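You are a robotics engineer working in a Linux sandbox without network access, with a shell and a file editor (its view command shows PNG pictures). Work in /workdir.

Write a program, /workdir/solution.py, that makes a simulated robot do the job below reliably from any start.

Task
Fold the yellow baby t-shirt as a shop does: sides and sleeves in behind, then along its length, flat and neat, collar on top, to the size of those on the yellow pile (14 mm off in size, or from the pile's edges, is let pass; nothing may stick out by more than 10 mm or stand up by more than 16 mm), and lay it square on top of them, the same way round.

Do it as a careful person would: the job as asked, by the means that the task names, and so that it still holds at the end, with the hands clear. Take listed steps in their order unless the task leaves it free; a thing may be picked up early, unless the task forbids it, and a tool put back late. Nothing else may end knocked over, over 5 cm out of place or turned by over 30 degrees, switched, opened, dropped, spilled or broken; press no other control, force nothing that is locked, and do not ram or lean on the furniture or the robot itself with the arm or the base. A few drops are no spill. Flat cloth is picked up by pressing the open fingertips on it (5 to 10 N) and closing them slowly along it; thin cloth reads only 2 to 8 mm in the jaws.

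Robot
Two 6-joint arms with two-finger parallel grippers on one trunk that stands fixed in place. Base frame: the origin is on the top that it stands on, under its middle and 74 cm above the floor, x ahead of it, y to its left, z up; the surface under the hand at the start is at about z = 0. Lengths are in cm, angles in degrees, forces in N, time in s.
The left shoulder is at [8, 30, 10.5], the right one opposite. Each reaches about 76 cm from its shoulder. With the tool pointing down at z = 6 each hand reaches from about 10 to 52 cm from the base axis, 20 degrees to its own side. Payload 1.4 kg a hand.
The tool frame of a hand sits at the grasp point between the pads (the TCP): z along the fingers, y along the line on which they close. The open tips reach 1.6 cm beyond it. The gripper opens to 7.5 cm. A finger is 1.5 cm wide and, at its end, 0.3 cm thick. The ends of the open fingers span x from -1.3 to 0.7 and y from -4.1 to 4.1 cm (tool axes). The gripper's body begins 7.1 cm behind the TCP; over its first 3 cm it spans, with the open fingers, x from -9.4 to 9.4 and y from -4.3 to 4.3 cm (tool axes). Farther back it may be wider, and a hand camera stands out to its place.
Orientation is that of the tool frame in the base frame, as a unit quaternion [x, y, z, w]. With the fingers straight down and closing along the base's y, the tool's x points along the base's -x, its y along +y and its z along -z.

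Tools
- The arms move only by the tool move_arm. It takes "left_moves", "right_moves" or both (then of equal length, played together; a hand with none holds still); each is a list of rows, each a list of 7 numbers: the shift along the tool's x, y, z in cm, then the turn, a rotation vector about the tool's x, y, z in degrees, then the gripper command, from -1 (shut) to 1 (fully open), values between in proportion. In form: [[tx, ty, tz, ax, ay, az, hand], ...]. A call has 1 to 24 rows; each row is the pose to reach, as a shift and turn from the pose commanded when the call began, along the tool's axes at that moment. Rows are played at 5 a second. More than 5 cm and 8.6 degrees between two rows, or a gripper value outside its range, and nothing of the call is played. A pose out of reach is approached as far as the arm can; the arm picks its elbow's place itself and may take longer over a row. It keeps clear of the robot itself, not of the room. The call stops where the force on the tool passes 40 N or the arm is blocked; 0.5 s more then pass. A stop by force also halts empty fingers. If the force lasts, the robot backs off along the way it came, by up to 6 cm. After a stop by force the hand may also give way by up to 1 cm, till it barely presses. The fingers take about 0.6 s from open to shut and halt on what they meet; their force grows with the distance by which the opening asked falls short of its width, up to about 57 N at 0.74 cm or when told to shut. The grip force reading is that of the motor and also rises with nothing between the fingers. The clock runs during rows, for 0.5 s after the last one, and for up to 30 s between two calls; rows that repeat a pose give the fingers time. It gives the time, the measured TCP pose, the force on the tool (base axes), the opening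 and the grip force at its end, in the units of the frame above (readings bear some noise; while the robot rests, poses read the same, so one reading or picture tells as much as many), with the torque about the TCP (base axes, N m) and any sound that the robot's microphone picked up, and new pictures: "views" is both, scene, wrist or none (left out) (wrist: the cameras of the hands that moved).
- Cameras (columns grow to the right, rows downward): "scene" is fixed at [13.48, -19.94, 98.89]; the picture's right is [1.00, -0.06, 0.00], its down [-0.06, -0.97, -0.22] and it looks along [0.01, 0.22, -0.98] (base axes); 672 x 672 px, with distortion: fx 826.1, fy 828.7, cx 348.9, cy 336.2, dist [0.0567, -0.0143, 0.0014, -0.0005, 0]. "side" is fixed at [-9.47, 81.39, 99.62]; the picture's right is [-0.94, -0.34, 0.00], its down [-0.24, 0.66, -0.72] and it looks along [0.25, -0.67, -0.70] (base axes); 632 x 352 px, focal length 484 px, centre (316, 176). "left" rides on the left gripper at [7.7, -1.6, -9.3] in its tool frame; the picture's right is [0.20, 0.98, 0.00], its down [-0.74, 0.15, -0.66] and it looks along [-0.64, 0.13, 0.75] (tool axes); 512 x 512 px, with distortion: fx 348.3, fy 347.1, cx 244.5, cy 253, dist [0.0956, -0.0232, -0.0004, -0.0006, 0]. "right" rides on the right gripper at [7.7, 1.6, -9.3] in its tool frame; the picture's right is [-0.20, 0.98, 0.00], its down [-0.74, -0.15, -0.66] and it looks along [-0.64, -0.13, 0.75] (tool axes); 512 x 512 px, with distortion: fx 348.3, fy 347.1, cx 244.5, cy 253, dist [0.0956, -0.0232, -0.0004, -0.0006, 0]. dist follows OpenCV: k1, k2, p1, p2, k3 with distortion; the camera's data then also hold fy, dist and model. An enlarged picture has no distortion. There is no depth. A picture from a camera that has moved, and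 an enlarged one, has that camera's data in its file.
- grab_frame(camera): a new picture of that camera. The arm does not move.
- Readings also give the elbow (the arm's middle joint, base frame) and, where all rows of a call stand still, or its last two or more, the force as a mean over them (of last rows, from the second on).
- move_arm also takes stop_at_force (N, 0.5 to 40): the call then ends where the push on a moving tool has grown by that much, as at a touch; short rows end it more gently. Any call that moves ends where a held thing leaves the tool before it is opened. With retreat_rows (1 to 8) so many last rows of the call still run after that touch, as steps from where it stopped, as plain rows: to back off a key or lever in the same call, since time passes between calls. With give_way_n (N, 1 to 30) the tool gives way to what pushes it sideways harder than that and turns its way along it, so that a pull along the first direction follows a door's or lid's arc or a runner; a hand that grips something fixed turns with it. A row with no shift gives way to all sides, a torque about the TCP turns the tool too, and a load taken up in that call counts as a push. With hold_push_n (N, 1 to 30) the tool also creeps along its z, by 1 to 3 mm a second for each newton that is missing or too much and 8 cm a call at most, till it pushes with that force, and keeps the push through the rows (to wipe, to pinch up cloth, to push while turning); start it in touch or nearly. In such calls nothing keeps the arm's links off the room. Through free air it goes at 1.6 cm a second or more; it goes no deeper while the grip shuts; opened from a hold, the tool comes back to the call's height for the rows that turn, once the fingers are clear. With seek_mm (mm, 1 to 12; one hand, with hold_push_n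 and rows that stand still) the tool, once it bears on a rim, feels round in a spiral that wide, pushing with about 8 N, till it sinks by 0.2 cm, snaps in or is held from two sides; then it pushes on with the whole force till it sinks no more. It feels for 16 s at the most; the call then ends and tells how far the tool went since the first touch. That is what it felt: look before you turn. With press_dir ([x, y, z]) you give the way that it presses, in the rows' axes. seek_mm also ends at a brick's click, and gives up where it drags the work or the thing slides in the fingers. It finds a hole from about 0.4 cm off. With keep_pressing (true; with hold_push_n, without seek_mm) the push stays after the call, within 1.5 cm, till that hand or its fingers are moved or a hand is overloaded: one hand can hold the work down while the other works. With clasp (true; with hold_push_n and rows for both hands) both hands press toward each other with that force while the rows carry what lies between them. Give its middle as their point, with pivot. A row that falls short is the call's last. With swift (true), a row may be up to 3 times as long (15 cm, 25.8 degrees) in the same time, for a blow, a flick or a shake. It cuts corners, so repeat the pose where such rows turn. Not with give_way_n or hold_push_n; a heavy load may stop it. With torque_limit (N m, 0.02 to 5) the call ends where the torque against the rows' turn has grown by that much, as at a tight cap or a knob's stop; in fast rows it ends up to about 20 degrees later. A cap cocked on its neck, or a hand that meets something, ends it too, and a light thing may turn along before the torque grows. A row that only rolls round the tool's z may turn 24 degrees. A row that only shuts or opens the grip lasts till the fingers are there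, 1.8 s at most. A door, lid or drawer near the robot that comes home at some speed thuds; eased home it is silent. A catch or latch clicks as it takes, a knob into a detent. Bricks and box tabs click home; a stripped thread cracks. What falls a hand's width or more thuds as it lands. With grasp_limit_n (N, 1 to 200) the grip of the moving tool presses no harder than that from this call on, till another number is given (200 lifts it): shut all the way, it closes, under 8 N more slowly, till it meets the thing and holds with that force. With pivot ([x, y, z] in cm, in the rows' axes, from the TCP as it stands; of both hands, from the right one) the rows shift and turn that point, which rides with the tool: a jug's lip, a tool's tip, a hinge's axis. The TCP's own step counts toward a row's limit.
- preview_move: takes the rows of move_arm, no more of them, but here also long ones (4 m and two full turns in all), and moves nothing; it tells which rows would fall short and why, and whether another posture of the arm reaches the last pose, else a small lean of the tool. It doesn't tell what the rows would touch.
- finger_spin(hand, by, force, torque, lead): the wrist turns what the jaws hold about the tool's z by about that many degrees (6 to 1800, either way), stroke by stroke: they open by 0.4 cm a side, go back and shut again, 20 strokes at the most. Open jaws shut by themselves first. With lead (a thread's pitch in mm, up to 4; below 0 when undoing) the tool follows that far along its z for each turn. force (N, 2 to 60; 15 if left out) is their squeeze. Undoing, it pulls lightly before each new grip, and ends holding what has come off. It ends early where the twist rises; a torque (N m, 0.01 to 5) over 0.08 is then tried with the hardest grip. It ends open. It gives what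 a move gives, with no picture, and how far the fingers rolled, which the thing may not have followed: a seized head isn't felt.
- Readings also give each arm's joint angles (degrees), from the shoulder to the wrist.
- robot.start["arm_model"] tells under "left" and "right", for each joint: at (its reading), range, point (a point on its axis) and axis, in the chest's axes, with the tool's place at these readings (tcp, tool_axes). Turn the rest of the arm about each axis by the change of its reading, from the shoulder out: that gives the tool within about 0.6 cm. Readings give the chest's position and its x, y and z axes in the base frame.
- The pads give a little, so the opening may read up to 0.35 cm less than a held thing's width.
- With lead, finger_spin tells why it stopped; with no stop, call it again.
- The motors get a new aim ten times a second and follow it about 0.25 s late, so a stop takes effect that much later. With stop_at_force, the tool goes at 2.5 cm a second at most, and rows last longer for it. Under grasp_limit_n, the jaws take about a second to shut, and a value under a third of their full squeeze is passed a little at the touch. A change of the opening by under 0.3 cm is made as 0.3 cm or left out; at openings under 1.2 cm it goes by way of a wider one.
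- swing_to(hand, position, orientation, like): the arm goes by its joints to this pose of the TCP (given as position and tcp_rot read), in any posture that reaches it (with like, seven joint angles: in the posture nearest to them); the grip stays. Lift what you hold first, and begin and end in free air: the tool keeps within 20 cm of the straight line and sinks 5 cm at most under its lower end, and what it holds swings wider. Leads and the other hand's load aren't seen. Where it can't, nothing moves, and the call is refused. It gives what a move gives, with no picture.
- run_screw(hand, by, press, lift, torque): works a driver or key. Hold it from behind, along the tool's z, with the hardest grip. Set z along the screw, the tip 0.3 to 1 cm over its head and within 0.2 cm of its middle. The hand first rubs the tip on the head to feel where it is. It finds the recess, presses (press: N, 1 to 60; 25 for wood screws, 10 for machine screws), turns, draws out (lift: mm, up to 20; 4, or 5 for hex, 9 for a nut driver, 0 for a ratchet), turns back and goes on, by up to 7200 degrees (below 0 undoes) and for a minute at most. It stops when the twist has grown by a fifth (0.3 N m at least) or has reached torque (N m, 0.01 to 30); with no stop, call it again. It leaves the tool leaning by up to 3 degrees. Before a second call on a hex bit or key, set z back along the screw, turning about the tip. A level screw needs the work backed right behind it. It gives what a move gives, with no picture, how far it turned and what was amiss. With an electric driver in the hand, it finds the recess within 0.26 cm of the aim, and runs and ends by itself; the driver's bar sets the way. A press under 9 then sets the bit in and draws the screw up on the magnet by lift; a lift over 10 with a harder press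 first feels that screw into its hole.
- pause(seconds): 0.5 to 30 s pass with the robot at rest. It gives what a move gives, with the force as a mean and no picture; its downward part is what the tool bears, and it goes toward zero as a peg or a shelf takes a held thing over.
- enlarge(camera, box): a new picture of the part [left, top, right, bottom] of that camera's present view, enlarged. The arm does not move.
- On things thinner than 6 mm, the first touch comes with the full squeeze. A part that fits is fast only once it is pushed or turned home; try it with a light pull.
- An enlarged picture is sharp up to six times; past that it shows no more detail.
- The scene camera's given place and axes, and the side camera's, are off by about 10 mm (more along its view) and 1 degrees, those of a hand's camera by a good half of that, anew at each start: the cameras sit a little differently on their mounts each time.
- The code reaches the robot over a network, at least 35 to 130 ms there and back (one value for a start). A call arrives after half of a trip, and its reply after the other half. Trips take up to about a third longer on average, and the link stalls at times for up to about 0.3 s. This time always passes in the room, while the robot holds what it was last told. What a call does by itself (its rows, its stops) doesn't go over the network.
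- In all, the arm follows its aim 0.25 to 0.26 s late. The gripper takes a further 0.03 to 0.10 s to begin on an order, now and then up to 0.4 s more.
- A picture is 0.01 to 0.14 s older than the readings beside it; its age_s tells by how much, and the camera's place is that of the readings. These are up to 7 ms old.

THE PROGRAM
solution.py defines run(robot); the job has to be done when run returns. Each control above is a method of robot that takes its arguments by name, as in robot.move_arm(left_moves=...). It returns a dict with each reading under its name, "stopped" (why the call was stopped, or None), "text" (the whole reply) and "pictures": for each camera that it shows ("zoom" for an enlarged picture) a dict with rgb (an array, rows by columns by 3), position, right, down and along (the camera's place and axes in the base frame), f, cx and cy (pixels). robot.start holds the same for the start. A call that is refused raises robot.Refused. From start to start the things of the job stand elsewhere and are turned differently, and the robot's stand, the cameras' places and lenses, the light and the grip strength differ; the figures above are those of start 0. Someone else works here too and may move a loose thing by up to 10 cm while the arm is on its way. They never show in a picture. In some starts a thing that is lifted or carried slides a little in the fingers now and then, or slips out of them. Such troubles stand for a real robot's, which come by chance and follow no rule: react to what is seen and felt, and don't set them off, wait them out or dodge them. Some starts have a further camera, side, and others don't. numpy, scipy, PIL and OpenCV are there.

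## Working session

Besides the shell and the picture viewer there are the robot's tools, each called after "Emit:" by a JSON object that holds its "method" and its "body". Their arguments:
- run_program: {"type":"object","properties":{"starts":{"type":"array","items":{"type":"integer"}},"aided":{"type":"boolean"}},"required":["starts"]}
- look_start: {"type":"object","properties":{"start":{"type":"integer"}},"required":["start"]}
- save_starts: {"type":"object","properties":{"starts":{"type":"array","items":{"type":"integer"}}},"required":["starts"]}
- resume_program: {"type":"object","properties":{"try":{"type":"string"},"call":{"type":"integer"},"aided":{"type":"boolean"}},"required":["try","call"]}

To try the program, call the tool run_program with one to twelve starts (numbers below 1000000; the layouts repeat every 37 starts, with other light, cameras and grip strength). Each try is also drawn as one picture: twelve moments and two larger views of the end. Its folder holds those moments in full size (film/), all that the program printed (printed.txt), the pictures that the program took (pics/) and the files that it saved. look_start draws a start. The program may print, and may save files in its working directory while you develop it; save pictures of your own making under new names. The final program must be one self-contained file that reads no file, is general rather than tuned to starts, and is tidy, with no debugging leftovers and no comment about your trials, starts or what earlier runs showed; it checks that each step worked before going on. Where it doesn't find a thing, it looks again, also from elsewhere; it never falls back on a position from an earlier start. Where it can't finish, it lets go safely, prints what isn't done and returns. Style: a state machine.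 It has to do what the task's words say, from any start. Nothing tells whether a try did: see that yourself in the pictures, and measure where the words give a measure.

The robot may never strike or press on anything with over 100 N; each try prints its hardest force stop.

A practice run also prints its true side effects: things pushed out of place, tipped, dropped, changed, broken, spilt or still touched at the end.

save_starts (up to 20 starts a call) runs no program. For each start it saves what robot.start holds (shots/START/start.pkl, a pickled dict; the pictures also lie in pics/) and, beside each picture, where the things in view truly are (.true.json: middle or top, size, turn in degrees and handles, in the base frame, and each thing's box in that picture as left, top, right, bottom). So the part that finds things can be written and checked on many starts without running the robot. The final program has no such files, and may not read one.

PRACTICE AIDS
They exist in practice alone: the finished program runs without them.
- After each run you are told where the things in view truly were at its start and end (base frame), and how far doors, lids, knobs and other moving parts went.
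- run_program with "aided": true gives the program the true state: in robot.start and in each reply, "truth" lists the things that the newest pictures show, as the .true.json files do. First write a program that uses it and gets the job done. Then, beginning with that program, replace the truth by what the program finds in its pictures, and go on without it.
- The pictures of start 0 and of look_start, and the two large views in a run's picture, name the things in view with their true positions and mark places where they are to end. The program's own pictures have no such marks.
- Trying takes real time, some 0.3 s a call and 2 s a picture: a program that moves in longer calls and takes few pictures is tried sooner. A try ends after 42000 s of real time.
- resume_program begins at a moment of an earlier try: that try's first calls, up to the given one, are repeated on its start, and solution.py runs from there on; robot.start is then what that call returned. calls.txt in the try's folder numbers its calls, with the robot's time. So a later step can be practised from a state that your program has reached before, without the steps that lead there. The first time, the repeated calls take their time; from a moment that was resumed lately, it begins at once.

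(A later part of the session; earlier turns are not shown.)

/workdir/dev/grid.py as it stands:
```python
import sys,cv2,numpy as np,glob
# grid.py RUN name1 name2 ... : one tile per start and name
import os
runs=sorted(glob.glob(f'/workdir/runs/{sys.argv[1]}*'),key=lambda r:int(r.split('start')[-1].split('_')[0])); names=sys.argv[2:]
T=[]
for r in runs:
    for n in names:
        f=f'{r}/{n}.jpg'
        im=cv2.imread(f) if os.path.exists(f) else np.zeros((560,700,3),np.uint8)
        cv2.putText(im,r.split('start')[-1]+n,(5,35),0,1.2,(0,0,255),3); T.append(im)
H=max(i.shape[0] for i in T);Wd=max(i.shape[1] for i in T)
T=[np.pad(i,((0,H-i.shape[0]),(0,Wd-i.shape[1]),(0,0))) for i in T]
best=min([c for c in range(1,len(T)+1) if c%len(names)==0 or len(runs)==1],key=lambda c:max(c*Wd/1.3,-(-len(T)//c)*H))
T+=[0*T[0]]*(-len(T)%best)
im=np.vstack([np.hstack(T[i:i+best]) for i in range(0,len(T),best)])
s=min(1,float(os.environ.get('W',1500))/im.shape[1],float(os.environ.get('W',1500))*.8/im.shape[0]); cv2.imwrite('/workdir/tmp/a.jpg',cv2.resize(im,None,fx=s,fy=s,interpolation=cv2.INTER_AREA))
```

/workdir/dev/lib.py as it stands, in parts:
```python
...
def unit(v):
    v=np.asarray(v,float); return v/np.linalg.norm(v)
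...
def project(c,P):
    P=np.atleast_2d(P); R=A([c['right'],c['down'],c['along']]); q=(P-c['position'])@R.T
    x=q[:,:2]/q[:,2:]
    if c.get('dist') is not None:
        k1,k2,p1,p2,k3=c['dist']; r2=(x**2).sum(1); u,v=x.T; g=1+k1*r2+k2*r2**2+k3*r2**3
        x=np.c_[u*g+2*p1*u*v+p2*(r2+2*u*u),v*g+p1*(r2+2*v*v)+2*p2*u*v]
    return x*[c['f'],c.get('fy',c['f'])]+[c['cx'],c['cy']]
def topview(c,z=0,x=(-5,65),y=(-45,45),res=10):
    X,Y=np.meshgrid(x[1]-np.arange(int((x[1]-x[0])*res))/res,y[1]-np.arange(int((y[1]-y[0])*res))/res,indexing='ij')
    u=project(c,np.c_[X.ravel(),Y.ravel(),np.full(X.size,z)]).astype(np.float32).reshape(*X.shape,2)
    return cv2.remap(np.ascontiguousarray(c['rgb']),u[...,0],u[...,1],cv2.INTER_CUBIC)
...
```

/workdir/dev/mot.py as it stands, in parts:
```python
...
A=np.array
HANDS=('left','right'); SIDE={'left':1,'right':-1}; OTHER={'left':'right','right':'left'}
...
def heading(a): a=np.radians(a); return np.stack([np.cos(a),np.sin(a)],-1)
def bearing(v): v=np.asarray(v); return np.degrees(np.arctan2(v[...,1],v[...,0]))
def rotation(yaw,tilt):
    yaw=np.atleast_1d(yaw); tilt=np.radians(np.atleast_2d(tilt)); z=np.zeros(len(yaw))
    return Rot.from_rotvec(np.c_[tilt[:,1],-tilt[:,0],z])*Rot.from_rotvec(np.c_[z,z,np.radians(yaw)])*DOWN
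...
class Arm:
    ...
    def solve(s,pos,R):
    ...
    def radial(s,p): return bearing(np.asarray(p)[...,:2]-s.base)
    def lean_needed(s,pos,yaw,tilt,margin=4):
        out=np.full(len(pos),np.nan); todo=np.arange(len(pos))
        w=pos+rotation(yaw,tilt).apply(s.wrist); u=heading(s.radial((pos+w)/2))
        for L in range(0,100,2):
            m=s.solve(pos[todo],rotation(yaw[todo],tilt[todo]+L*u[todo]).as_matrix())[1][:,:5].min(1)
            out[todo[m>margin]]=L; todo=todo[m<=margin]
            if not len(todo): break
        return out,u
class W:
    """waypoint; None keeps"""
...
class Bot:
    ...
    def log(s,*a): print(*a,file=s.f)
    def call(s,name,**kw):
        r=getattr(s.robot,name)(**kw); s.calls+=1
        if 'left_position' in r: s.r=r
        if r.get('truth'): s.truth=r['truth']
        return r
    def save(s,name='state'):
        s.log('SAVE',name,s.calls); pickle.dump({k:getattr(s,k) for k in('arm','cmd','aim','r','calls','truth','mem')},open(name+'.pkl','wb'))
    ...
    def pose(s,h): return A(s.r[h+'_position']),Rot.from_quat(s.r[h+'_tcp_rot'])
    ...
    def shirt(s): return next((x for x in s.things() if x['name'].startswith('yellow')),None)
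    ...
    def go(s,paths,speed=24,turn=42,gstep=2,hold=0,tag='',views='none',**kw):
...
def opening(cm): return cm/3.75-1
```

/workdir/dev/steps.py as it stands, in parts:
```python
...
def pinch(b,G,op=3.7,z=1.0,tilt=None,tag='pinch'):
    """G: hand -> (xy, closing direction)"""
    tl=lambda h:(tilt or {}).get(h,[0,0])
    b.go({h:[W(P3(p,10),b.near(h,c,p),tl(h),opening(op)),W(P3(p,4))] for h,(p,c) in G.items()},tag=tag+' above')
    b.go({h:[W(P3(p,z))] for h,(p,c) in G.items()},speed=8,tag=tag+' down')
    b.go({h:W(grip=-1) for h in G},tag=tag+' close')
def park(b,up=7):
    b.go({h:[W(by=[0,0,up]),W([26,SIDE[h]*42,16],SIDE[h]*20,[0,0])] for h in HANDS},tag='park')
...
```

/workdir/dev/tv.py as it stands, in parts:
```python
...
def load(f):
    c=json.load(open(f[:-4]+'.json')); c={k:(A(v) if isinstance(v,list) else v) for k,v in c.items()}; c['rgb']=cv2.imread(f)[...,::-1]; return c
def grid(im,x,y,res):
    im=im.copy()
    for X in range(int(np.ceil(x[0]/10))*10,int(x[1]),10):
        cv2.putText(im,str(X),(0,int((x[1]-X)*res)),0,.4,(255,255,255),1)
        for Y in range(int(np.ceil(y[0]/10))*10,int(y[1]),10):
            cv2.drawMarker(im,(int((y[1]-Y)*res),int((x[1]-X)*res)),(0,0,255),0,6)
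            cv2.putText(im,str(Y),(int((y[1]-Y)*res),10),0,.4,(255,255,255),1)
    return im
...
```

View /workdir/tmp/a.jpg

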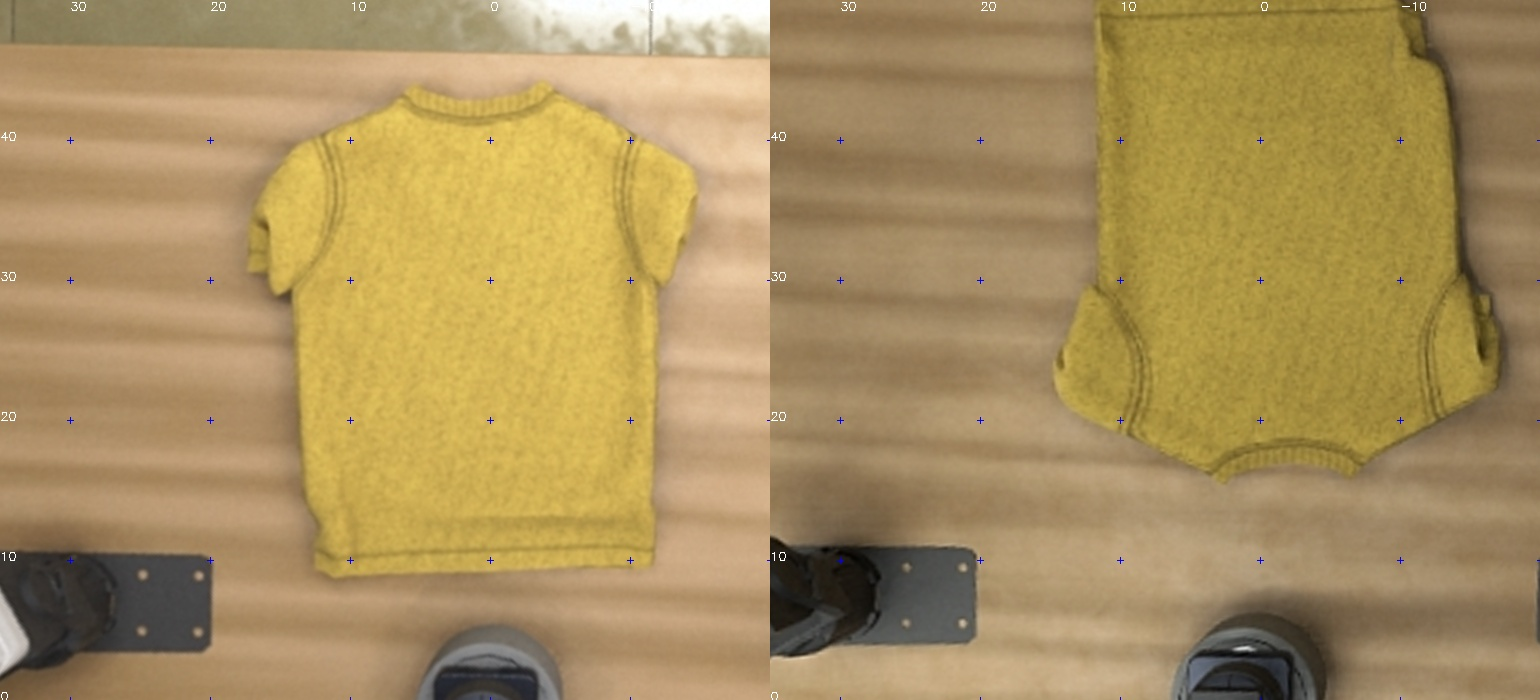

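```bash
cd /workdir; cat > tmp/fit.py <<'E'
import sys;sys.path.insert(0,'dev')
import pickle,re,collections
from mot import *
from scipy.optimize import minimize
D=[pickle.load(open(f'runs/007_start{s}/probe.pkl','rb')) for s in (26,33)]
arm=D[0][0]['left']; o=[x for d in D for x in d[1] if 'other arm' not in x[2] and 'joint' not in x[2] and 'another posture' not in x[2]]
P=A([x[0] for x in o]);R=Rot.from_quat([x[1] for x in o]).as_matrix();bad=A(['body' in x[2] for x in o])
im=np.full((520,1040,3),255,np.uint8)
for p,r,b_ in zip(P,R,bad):
    if p[2]==1.5 and r[2,2]<-.999:
        u=A([(33-p[1])*20,(30-p[0])*20]); d=A([-r[1,0],-r[0,0]])*14
        c=(0,0,255) if b_ else (0,160,0)
        cv2.circle(im,tuple(u.astype(int)),2,c,-1);cv2.line(im,tuple(u.astype(int)),tuple((u+d).astype(int)),c,1)
for y in range(-10,40,10):
    for x in (10,20): cv2.putText(im,f'{x},{y}',((33-y)*20,(30-x)*20),0,.4,(255,0,0),1)
cv2.imwrite('tmp/a.jpg',im)
q,m,(e,a,w,k)=arm.solve(P,R)
pickle.dump((P,R,bad,q,e,a,w,k),open('tmp/probe.pkl','wb'))
for z0,z1 in((1,2),(7,9),(10,20),(20,37)):
    s=(P[:,2]>z0)&(P[:,2]<z1); print(z0,s.sum(),bad[s].mean())
E
python3 tmp/fit.py
```

```text
1 2934 0.29822767552828905
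7 941 0.12433581296493093
10 359 0.022284122562674095
20 496 0.0
```

View /workdir/tmp/a.jpg

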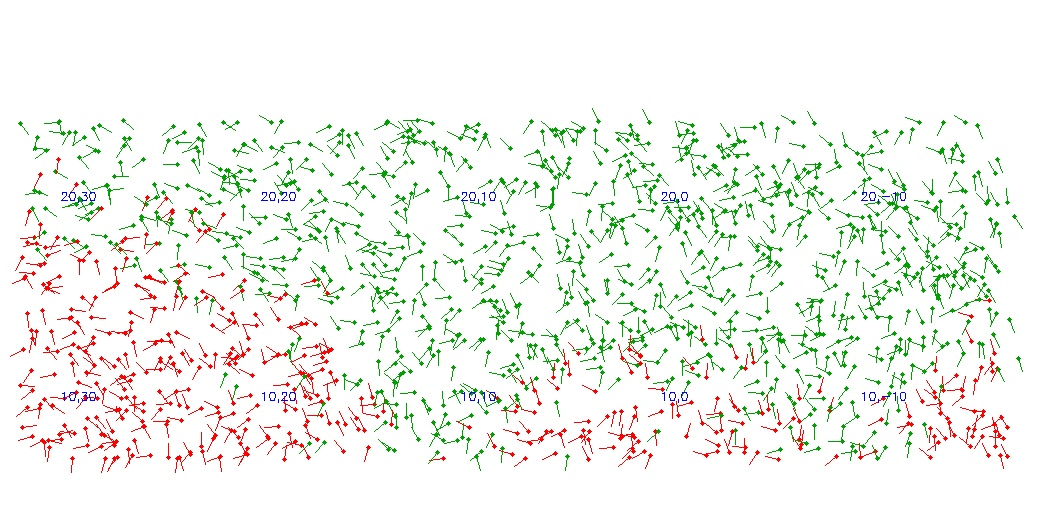

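```bash
cd /workdir; cat > tmp/fit2.py <<'E'
import pickle,numpy as np
from scipy.optimize import least_squares
A=np.array
P,R,bad,q,e,a,w,k=pickle.load(open('tmp/probe.pkl','rb'))
def seg(p,a,b):
    d=b-a;t=np.clip((p-a)@d/(d@d),0,1);return np.linalg.norm(p-a-t[:,None]*d,axis=1)
hand0=A([[0,0,0,3],[0,0,-7,5],[7.7,-1.6,-9.3,3],[-4.4,0,-12,4.5],[-4.4,0,-17,4.5]],float)
obs0=A([[0,0,0,0,0,8,5],[0,0,8,-3,0,40,4],[6,30,0,6,30,10,6],[6,22,0,6,38,0,4.]])
x0=np.r_[hand0.ravel(),obs0.ravel(),5,4]
def clear(x,full=False):
    H=x[:20].reshape(5,4);O=x[20:48].reshape(4,7)
    pts=[(P+R@h[:3],h[3]) for h in H]+[(w+x[48]*k,x[49])]
    D=A([[seg(np.c_[p[:,0],np.abs(p[:,1]),p[:,2]],o[:3],o[3:6])-o[6]-r for o in O] for p,r in pts])
    return D if full else D.min((0,1))
s=np.where(bad,-1,1)
f=lambda x:np.r_[np.maximum(0,.3-s*clear(x)),.25*(x-x0)]
r=least_squares(f,x0,loss='soft_l1',max_nfev=60)
c=clear(r.x);print('err',((c>0)==bad).mean(),[(t,int((bad&(c>t)).sum()),int((~bad&(c<t)).sum())) for t in(0,.5,1,2)])
print(r.x[:20].reshape(5,4).round(1),r.x[20:48].reshape(4,7).round(1),r.x[48:].round(1),sep='\n')
D=clear(r.x,True).reshape(24,-1);print(np.bincount(D.argmin(0)[bad],minlength=24).reshape(6,4))
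E
time python3 tmp/fit2.py
```

```text
err 0.019873150105708247 [(0, 45, 49), (0.5, 8, 168), (1, 1, 321), (2, 0, 642)]
[[ -3.1   2.8  -5.    4.8]
 [ -1.1  -3.3  -4.3   3.4]
 [  8.9  -2.   -9.9   1.5]
 [ -5.4  -3.3  -5.4   3.8]
 [ -4.3  -0.4 -17.2   4.1]]
[[ 1.3  0.7  0.8 -1.7 -0.8  6.9  4.5]
 [ 0.3  1.6  8.2 -6.3 -0.3 39.4  0.5]
 [ 5.9 27.9  0.4  5.8 30.5 11.6  6. ]
 [ 6.9 22.3 -0.7  7.5 37.9  1.2  5.4]]
[5.2 4.4]
[[ 24   0 170  79]
 [ 44   0 156  77]
 [ 25  22 219   2]
 [ 96   6  25  34]
 [  0   0   1   0]
 [  2   7  11   0]]
real	0m20.830s
user	0m26.344s
sys	0m0.216s
```

```bash
cd /workdir
cat >> dev/steps.py <<'E'
def zoom(b,name,c,half=24,side=False):
    """enlarged top view around c"""
    if 'cam' not in b.mem: b.mem['cam']={k:v for k,v in b.call('grab_frame',camera='scene')['pictures']['scene'].items() if k!='rgb'}
    u=project(b.mem['cam'],A([[c[0]+i*half,c[1]+j*half,0] for i in(-1,1) for j in(-1,1)])); m=project(b.mem['cam'],P3(c,0))[0]; r=min(330,np.linalg.norm(u[0]-u[1])*.58)
    m=np.clip(m,r,672-r)
    p=b.call('enlarge',camera='scene',box=[int(v) for v in(*(m-r),*(m+r))])['pictures']['zoom']
    from tv import grid
    x,y,res=(c[0]-half,c[0]+half),(c[1]-half,c[1]+half),300/half
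    cv2.imwrite(name+'.jpg',grid(topview(p,0,x,y,res),x,y,res)[...,::-1])
    x=b.shirt() if b.truth else None
    if x: b.log('   truth',name,{k:x[k] for k in('centre','top_z','own_corners','neck','lies_open','corners') if k in x})
def side_fold(b,O,up,s,line=8.0,hem=(12.2,1.8),sl=(14.8,27.5),zr=3.2,roll=0):
    lat=A([-up[1],up[0]]); lat*=np.sign(lat[1])*s
    pts=[(hem,O+lat*hem[0]+up*hem[1]),(sl,O+lat*sl[0]+up*sl[1])]; pts.sort(key=lambda a:a[1][0])
    hn='left' if s>0 else 'right'; H={hn:pts[0],OTHER[hn]:pts[1]}
    tilt={h:A([-15. if H[h][1][0]<16 else 0,0]) for h in H}
    pinch(b,{h:(H[h][1],bearing(lat)) for h in H},tilt=tilt,tag='side')
    path={}
    for h,((l,_),p) in H.items():
        r=l-line; c=p-lat*r
        path[h]=[W(P3(c+lat*r*np.cos(a),2+r*.75*np.sin(a)+(zr-2)*a/np.pi),tilt=tilt[h]-lat*roll*a/np.pi) for a in np.radians([45,90,135,180])]
    b.go(path,speed=14,tag='fold'); 
    b.go({h:W(grip=opening(2.5)) for h in H},tag='open'); park(b)
E
cat > solution.py <<'E'
import sys; sys.path.insert(0,'/workdir/dev')
from steps import *
def run(robot):
    b=Bot(robot,'/workdir/runs/006_start13/s2.pkl')
    O=A([9.2,1.3]); up=unit([32.8,0.4])
    side_fold(b,O,up,-1); zoom(b,'a',O+up*17); b.save('s3')
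    side_fold(b,O,up,1); zoom(b,'b',O+up*17); b.save('s4')
E
```

```text
(no output)
```

Emit:
{"method": "resume_program", "body": {"try": "006_start13", "call": 16, "aided": true}}

```text
start 13: the program ran to its end; ended at 54 s after 15 calls; force stops 0; side effects: none; picture: runs/008_start13/film.png
truly, at the start (base frame, cm): yellow baby t-shirt middle [27.5, 9.8, 1.7], its own corners (two of the hem, then the upper outer ends) [[25.1, 6.2, 0.2], [28.9, 7.9, 0.2], [22.5, 18.7, 0.2], [35.0, 8.9, 1.2]], the middle of its top edge [27.3, 1.1, 0.3], 35% lying open; aloe sample pack middle [34.5, -39.5, 1.2], turned 94.0 degrees; rose sample pack middle [25.0, -39.5, 1.2], turned 85.0 degrees; folded baby t-shirt middle [28.4, 50.5, 5.0], turned 76.0 degrees; folded baby t-shirt middle [28.4, 52.1, 3.0], turned 77.0 degrees; folded baby t-shirt middle [27.8, 51.7, 1.0], turned 74.0 degrees; camomile sample pack middle [15.5, -39.5, 1.2], turned 92.0 degrees; teal sample box inner wall middle [25.0, -53.2, 0.2], turned to -0.0 degrees (shut 90.0, open 0.0); teal sample box wall top middle [25.0, -55.9, 0.2], turned to -0.0 degrees (shut 90.0, open 0.0); teal sample box front wall middle [25.0, -58.7, 0.2], turned to -0.0 degrees (shut 90.0, open 0.0); teal sample box right front ear middle [12.4, -58.6, 0.2], turned to -0.0 degrees (shut 90.0, open 0.0); teal sample box middle [25.0, -69.8, 0.2], turned -180.0 degrees
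truly, at the end (base frame, cm): yellow baby t-shirt middle [26.5, 1.6, 0.6], its own corners (two of the hem, then the upper outer ends) [[9.5, -11.1, 0.2], [9.2, 12.0, 0.2], [31.1, 16.5, 0.1], [32.2, -12.3, 0.1]], the middle of its top edge [42.0, 1.7, 0.2], 89% lying open; folded baby t-shirt middle [28.4, 50.5, 5.0], turned 76.0 degrees; rose sample pack middle [25.0, -39.5, 1.2], turned 85.0 degrees; folded baby t-shirt middle [28.4, 52.1, 3.0], turned 77.0 degrees; aloe sample pack middle [34.5, -39.5, 1.2], turned 94.0 degrees; folded baby t-shirt middle [27.8, 51.7, 1.0], turned 74.0 degrees; camomile sample pack middle [15.5, -39.5, 1.2], turned 92.0 degrees; teal sample box inner wall middle [25.0, -53.2, 0.2], turned to -0.0 degrees (shut 90.0, open 0.0); teal sample box wall top middle [25.0, -55.9, 0.2], turned to -0.0 degrees (shut 90.0, open 0.0); teal sample box front wall middle [25.0, -58.7, 0.2], turned to -0.0 degrees (shut 90.0, open 0.0); teal sample box left front ear middle [37.6, -58.6, 0.2], turned to -0.0 degrees (shut 90.0, open 0.0); teal sample box middle [25.0, -69.8, 0.2], turned -180.0 degrees; teal sample box left side middle [37.6, -69.8, 0.2], turned to 0.0 degrees (shut 90.0, open 0.0); teal sample box back wall middle [25.0, -81.0, 0.2], turned to -0.0 degrees (shut 90.0, open 0.0); teal sample box left back ear middle [37.6, -80.9, 0.2], turned to 0.0 degrees (shut 90.0, open 0.0)
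truly, parts that move: teal sample box inner wall turns from 90 (shut) to 0 (open) degrees: -0 at the start, -0 to -0 on the way, -0 at the end; teal sample box wall top turns from 90 (shut) to 0 (open) degrees: -0 at the start, -0 to -0 on the way, -0 at the end; teal sample box front wall turns from 90 (shut) to 0 (open) degrees: -0 at the start, -0 to -0 on the way, -0 at the end; teal sample box right front ear turns from 90 (shut) to 0 (open) degrees: -0 at the start, -0 to -0 on the way, -0 at the end; teal sample box left front ear turns from 90 (shut) to 0 (open) degrees: -0 at the start, -0 to -0 on the way, -0 at the end; teal sample box left side turns from 90 (shut) to 0 (open) degrees: 0 at the start, 0 to 0 on the way, 0 at the end; teal sample box back wall turns from 90 (shut) to 0 (open) degrees: -0 at the start, -0 to -0 on the way, -0 at the end; teal sample box left back ear turns from 90 (shut) to 0 (open) degrees: 0 at the start, 0 to 0 on the way, 0 at the end
!! side above STOP left  (row 11: the arm would meet the other arm; short by 0.8 cm and 1.0 degrees)
STOP side above None
!! side down STOP left  (row 1: the arm would meet the other arm; short by 1.3 cm and 0.0 degrees)
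!! side down STOP right (row 1: the arm would meet the other arm; short by 1.2 cm and 0.0 degrees)
STOP side down None
!! fold STOP left  (row 1: the arm would meet the other arm; short by 1.2 cm and 0.0 degrees)
!! fold STOP right (row 1: the arm would meet the other arm; short by 1.2 cm and 0.0 degrees)
STOP fold stopped in row 1 (left hand): the arm was blocked (arm near the other arm); the commanded pose is now the measured one
!! side above STOP left  (row 12: the arm would meet the other arm; short by 0.4 cm and 0.0 degrees)
STOP side above None
!! side down STOP left  (row 1: the arm would meet the other arm; short by 1.1 cm and 0.0 degrees)
STOP side down None
!! fold STOP left  (row 1: the arm would meet the other arm; short by 2.0 cm and 1.0 degrees)
STOP fold None
```

```bash
cd /workdir; W=1300 python3 dev/grid.py 008 a b; cat runs/008*/log.txt
```

```text
side above STOP #17 t=35.1 w=3 | l [35.2 -4.9 11. ] d=[-1.7  8.2  7. ] o=3.76 | r [ 13.  -15.3  10.6] d=[ 1.9 -4.4  6.6] o=3.72 
   !! left hand out of reach, approached as far as the arm can: row 11 (row 11: the arm would meet the other arm; short by 0.8 cm and 1.0 degrees)
side down STOP #18 t=35.9 w=4 | l [35.2 -5.1 11. ] d=[-1.7  8.1 10. ] o=3.76 | r [ 13.  -15.3  10.6] d=[ 1.8 -4.5  9.6] o=3.72 
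   !! left hand out of reach, approached as far as the arm can: row 1 (row 1: the arm would meet the other arm; short by 1.3 cm and 0.0 degrees)
   !! right hand out of reach, approached as far as the arm can: row 1 (row 1: the arm would meet the other arm; short by 1.2 cm and 0.0 degrees)
side close #19 t=37.1 w=5 | l [35.3 -5.2 10.9] d=[ 0.1 -0.1 -0. ] o=0.0 | r [ 12.9 -15.2  10.6] d=[-0.1  0.1 -0. ] o=0.0 
fold STOP #20 t=37.8 w=6 | l [35.3 -5.1 11. ] d=[-1.4 -5.6  7.8] o=0.0 | r [ 12.9 -15.3  10.5] d=[  1.9 -12.8   7.3] o=0.0 stopped in row 1 (left hand): the arm was blocked (arm near the other arm); the commanded pose is now the measured one
   !! left hand out of reach, approached as far as the arm can: row 1 (row 1: the arm would meet the other arm; short by 1.2 cm and 0.0 degrees)
   !! right hand out of reach, approached as far as the arm can: row 1 (row 1: the arm would meet the other arm; short by 1.2 cm and 0.0 degrees)
open #21 t=39.1 w=7 | l [35.3 -5.1 11. ] d=[0. 0. 0.] o=2.51 | r [ 13.  -15.3  10.5] d=[0. 0. 0.] o=2.51 
park #22 t=42.6 w=10 | l [26.  41.7 15.8] d=[ 0.  -0.3 -0.2] o=2.51 | r [ 25.9 -41.9  16. ] d=[-0.1  0.1 -0. ] o=2.51 
   truth a {'centre': [26.5, 1.6, 0.6], 'top_z': 3.1, 'own_corners': [[9.5, -11.1, 0.2], [9.2, 12.0, 0.2], [31.1, 16.5, 0.1], [32.2, -12.3, 0.1]], 'neck': [42.0, 1.7, 0.2], 'lies_open': 0.89, 'corners': [[37.3, -13.5, 1.1], [38.3, 14.7, 1.0], [8.8, 12.7, 0.6], [9.5, -11.1, 0.2]]}
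SAVE s3 24
side above STOP #25 t=46.0 w=15 | l [12.9 17.5 10.8] d=[2.1 3.9 6.8] o=3.41 | r [35.1  9.6 11. ] d=[-1.4 -6.8  7. ] o=3.41 
   !! left hand out of reach, approached as far as the arm can: row 12 (row 12: the arm would meet the other arm; short by 0.4 cm and 0.0 degrees)
side down STOP #26 t=47.3 w=16 | l [12.9 17.4 10.6] d=[2.  3.8 9.6] o=3.7 | r [35.3 10.4  9.7] d=[-1.2 -6.   8.7] o=3.7 
   !! left hand out of reach, approached as far as the arm can: row 1 (row 1: the arm would meet the other arm; short by 1.1 cm and 0.0 degrees)
side close #27 t=48.3 w=17 | l [12.9 17.4 10.6] d=[-0.  0. -0.] o=0.0 | r [35.3 10.4  9.7] d=[0. 0. 0.] o=0.0 
fold STOP #28 t=49.2 w=18 | l [12.7 16.8 10. ] d=[ 1.8 11.7  6.7] o=0.0 | r [35.9 11.8  8.4] d=[-0.8  9.   5.2] o=0.0 
   !! left hand out of reach, approached as far as the arm can: row 1 (row 1: the arm would meet the other arm; short by 2.0 cm and 1.0 degrees)
open #29 t=50.2 w=19 | l [12.6 16.8 10. ] d=[-0.1  0.   0. ] o=2.51 | r [35.8 11.8  8.1] d=[-0.  -0.  -0.3] o=2.51 
park #30 t=54.1 w=23 | l [25.6 41.8 15.9] d=[-0.4 -0.2 -0.1] o=2.51 | r [ 25.8 -42.2  15.9] d=[-0.2 -0.2 -0.1] o=2.51 
   truth b {'centre': [26.5, 1.6, 0.6], 'top_z': 3.1, 'own_corners': [[9.5, -11.1, 0.2], [9.2, 12.0, 0.2], [31.1, 16.5, 0.1], [32.2, -12.3, 0.1]], 'neck': [42.0, 1.7, 0.2], 'lies_open': 0.89, 'corners': [[37.3, -13.5, 1.1], [38.3, 14.7, 1.0], [8.8, 12.7, 0.6], [9.5, -11.1, 0.2]]}
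SAVE s4 31
```

View /workdir/tmp/a.jpg

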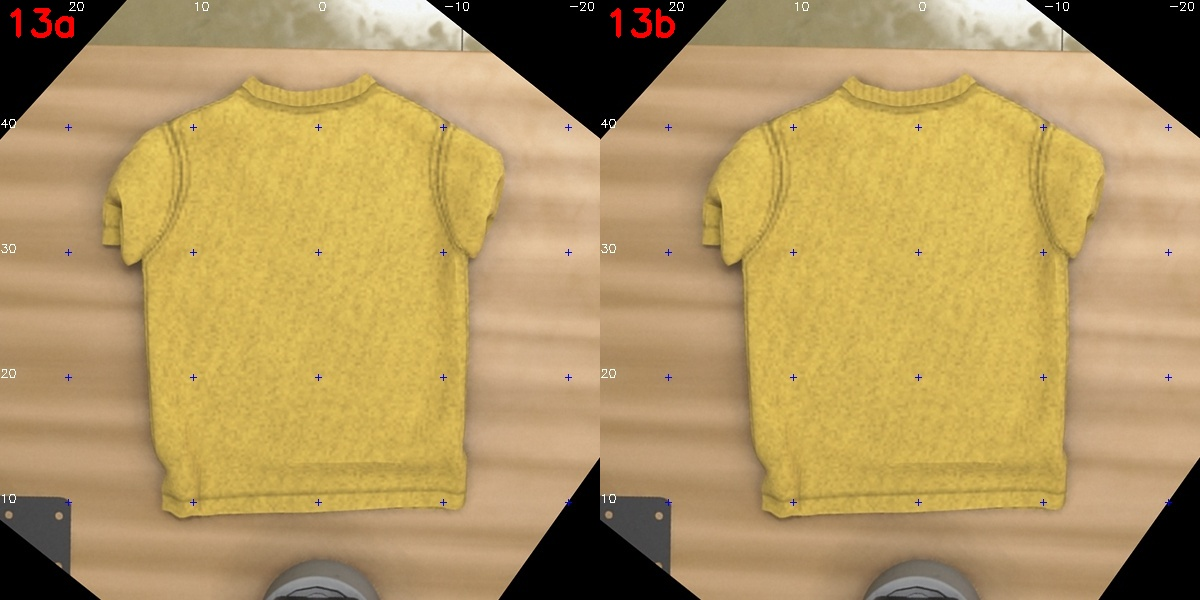

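```bash
cd /workdir; cat > solution.py <<'E'
import sys; sys.path.insert(0,'/workdir/dev')
from steps import *
def run(robot):
    b=Bot(robot); rng=np.random.default_rng(b.start); out=[]
    h='left' if b.start==26 else 'right'; o=OTHER[h]
    b.go({h:W([26,SIDE[h]*40,14],0)})
    def sample(h,p):
        yaw=b.arm[h].radial(p)+rng.uniform(-110,110); tilt=rng.normal(0,16,2)*(rng.random()<.7)
        L,u=b.arm[h].lean_needed(p[None],A([yaw]),tilt[None])
        if np.isnan(L[0]): return
        R=rotation(yaw,tilt+L[0]*u[0])[0]
        if b.arm[h].solve(p[None],R.as_matrix()[None])[1].min()<2: return
        return yaw,tilt,R
    p0,R0=b.cmd[h]; t0=time.time()
    while time.time()-t0<540:
        q=A([rng.uniform(17,42),rng.uniform(-12,12),rng.uniform(10,15)]); s=sample(o,q)
        if s is None: continue
        b.go({o:W(q,s[0],s[1])})
        for i in range(40):
            p=q+np.r_[heading(rng.uniform(-120,120)+90*SIDE[h])*rng.uniform(8,28),rng.normal(0,3)]
            if p[0]<10 or p[0]>50: continue
            s=sample(h,p)
            if s is None: continue
            R=s[2]
            r=robot.preview_move(**{h+'_moves':[[*map(float,R0.inv().apply(p-p0)),*map(float,(R0.inv()*R).as_rotvec(degrees=True)),1]]})
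            out.append(({h:(p,R.as_matrix()),o:(b.pose(o)[0],b.pose(o)[1].as_matrix())},r['text']))
    pickle.dump((b.arm,out),open('probe.pkl','wb'))
E
```

```text
(no output)
```

Emit:
{"method": "run_program", "body": {"starts": [26,33]}}

```text
start 26: the program ran to its end; ended at 384 s after 2215 calls; force stops 0; side effects: none; picture: runs/009_start26/film.png
truly, at the start (base frame, cm): yellow baby t-shirt middle [17.4, -3.2, 1.7], its own corners (two of the hem, then the upper outer ends) [[19.2, 0.7, 0.2], [15.7, -1.6, 0.2], [23.7, -11.2, 0.2], [9.8, -3.4, 1.2]], the middle of its top edge [16.2, 5.4, 0.3], 34% lying open; folded baby t-shirt middle [27.4, -26.9, 5.0], turned -111.0 degrees; folded baby t-shirt middle [27.3, -28.5, 3.0], turned -110.0 degrees; folded baby t-shirt middle [28.0, -28.0, 1.0], turned -112.0 degrees
truly, at the end (base frame, cm): yellow baby t-shirt middle [17.4, -3.2, 1.7], its own corners (two of the hem, then the upper outer ends) [[19.2, 0.7, 0.2], [15.7, -1.6, 0.2], [23.7, -11.2, 0.2], [9.8, -3.4, 1.2]], the middle of its top edge [16.2, 5.4, 0.3], 34% lying open; folded baby t-shirt middle [27.4, -26.9, 5.0], turned -111.0 degrees; folded baby t-shirt middle [27.3, -28.5, 3.0], turned -110.0 degrees; folded baby t-shirt middle [28.0, -28.0, 1.0], turned -112.0 degrees

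start 33: the program ran to its end; ended at 387 s after 2244 calls; force stops 0; side effects: none; picture: runs/009_start33/film.png
truly, at the start (base frame, cm): yellow baby t-shirt middle [19.8, -1.3, 1.7], its own corners (two of the hem, then the upper outer ends) [[22.7, 1.9, 0.2], [18.7, 0.8, 0.2], [23.5, -10.8, 0.2], [12.5, 0.7, 1.2]], the middle of its top edge [21.2, 7.3, 0.3], 34% lying open; folded baby t-shirt middle [30.9, -31.1, 5.0], turned -118.0 degrees; folded baby t-shirt middle [30.6, -32.2, 3.0], turned -117.0 degrees; folded baby t-shirt middle [31.4, -31.8, 1.0], turned -120.0 degrees
truly, at the end (base frame, cm): yellow baby t-shirt middle [19.8, -1.3, 1.7], its own corners (two of the hem, then the upper outer ends) [[22.7, 1.9, 0.2], [18.7, 0.8, 0.2], [23.5, -10.8, 0.2], [12.5, 0.7, 1.2]], the middle of its top edge [21.2, 7.3, 0.3], 34% lying open; folded baby t-shirt middle [30.9, -31.1, 5.0], turned -118.0 degrees; folded baby t-shirt middle [30.6, -32.2, 3.0], turned -117.0 degrees; folded baby t-shirt middle [31.4, -31.8, 1.0], turned -120.0 degrees
```

```bash
cd /workdir; cat > tmp/fit3.py <<'E'
import sys;sys.path.insert(0,'dev')
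import pickle,re,collections
from mot import *
from scipy.optimize import least_squares
D=[pickle.load(open(f'runs/009_start{s}/probe.pkl','rb')) for s in (26,33)]
arm=D[0][0]; o=[x for d in D for x in d[1]]
print(collections.Counter(('other arm' in t,'no clear' in t) for _,t in o))
o=[x for x in o if 'every row' in x[1] or ('other arm' in x[1] and 'no clear' in x[1])]
bad=A(['other arm' in x[1] for x in o]); S={}
for h in HANDS:
    P=A([x[0][h][0] for x in o]);R=A([x[0][h][1] for x in o]); S[h]=(P,R,*arm[h].solve(P,R)[2])
P1,R1,bad1,q,e,a,w,k=pickle.load(open('tmp/probe.pkl','rb'))
def seg(p,a,b):
    d=b-a;t=np.clip((p-a)@d/(d@d),0,1);return np.linalg.norm(p-a[None,None]-t[...,None]*d,axis=-1)
# finger pair, rail pair, camera, motor, wrist motor, pitch joint, forearm r, elbow r
x0=A([0,3,-1,2.5, -2,3,-8,4, 7.7,1.6,-9.3,2.5, -4.4,-13,4.5, 4,4.5, 4.5,4,5, 0,0,0,0,0,8,5, -5,40,2, 10,6, 7,22,0,5.])
def spheres(x,side,P,R,e,a,w,k):
    L=[[x[0],x[1],x[2]],[x[0],-x[1],x[2]],[x[4],x[5],x[6]],[x[4],-x[5],x[6]],[x[8],-side*x[9],x[10]],[x[12],0,x[13]]]
    C=[P+R@A(l) for l in L]+[w+x[15]*k,a,a*.7+e*.3,a*.4+e*.6,e]
    return A(C),A([x[3],x[3],x[7],x[7],x[11],x[14],x[16],x[17],x[18],x[18],x[19]])
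def arms(x):
    (C,r),(C2,_)=[spheres(x,SIDE[h],*S[h]) for h in HANDS]
    return (np.linalg.norm(C[:,None]-C2[None],axis=-1)-(r[:,None]+r)[...,None]).min((0,1))
def body(x):
    C,r=spheres(x,1,P1,R1,e,a,w,k); C=C[:8].copy(); r=r[:8]; C[...,1]=np.abs(C[...,1])
    O=[(A([x[20],0,x[22]]),A([x[23],0,x[25]]),x[26]),(A([x[23],0,x[25]]),A([x[27],0,x[28]]),x[29]),(A([6,30,0.]),A([6,30,x[30]]),x[31]),(A([x[32],x[33],x[34]]),A([x[32],60-x[33],x[34]]),x[35])]
    return np.min([(seg(C,a_,b_)-r_-r[:,None]).min(0) for a_,b_,r_ in O],0)
f=lambda x:np.r_[np.maximum(0,.3-np.where(bad,-1,1)*arms(x)),np.maximum(0,.3-np.where(bad1,-1,1)*body(x)),.3*(x-x0)]
r=least_squares(f,x0,loss='soft_l1',max_nfev=40)
for c,b_ in((arms(r.x),bad),(body(r.x),bad1)): print('err',((c>0)==b_).mean(),b_.mean(),[(t,int((b_&(c>t)).sum()),int((~b_&(c<t)).sum())) for t in(0,.5,1,1.5,2,3)])
print(r.x.round(1).tolist())
E
time python3 tmp/fit3.py
```

```text
Counter({(False, False): 2254, (True, True): 1873, (True, False): 153, (False, True): 29})
err 0.050109462417903185 0.45560690829481876 [(0, 101, 105), (0.5, 40, 205), (1, 15, 342), (1.5, 10, 473), (2, 5, 636), (3, 3, 870)]
err 0.02558139534883721 0.21141649048625794 [(0, 61, 60), (0.5, 14, 152), (1, 1, 275), (1.5, 0, 435), (2, 0, 617), (3, 0, 930)]
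[-0.4, 4.8, -3.2, 1.0, -7.9, 5.1, -7.3, 0.8, 8.7, 1.8, -10.9, 1.0, -4.6, -15.5, 4.1, 6.0, 3.9, 5.2, 3.3, 7.8, 0.8, -0.0, 0.1, -0.3, -0.0, 5.7, 5.4, -9.2, 38.9, 3.2, 11.8, 6.5, 5.3, 23.6, 4.1, 5.6]
real	0m32.297s
user	0m29.816s
sys	0m5.230s
```

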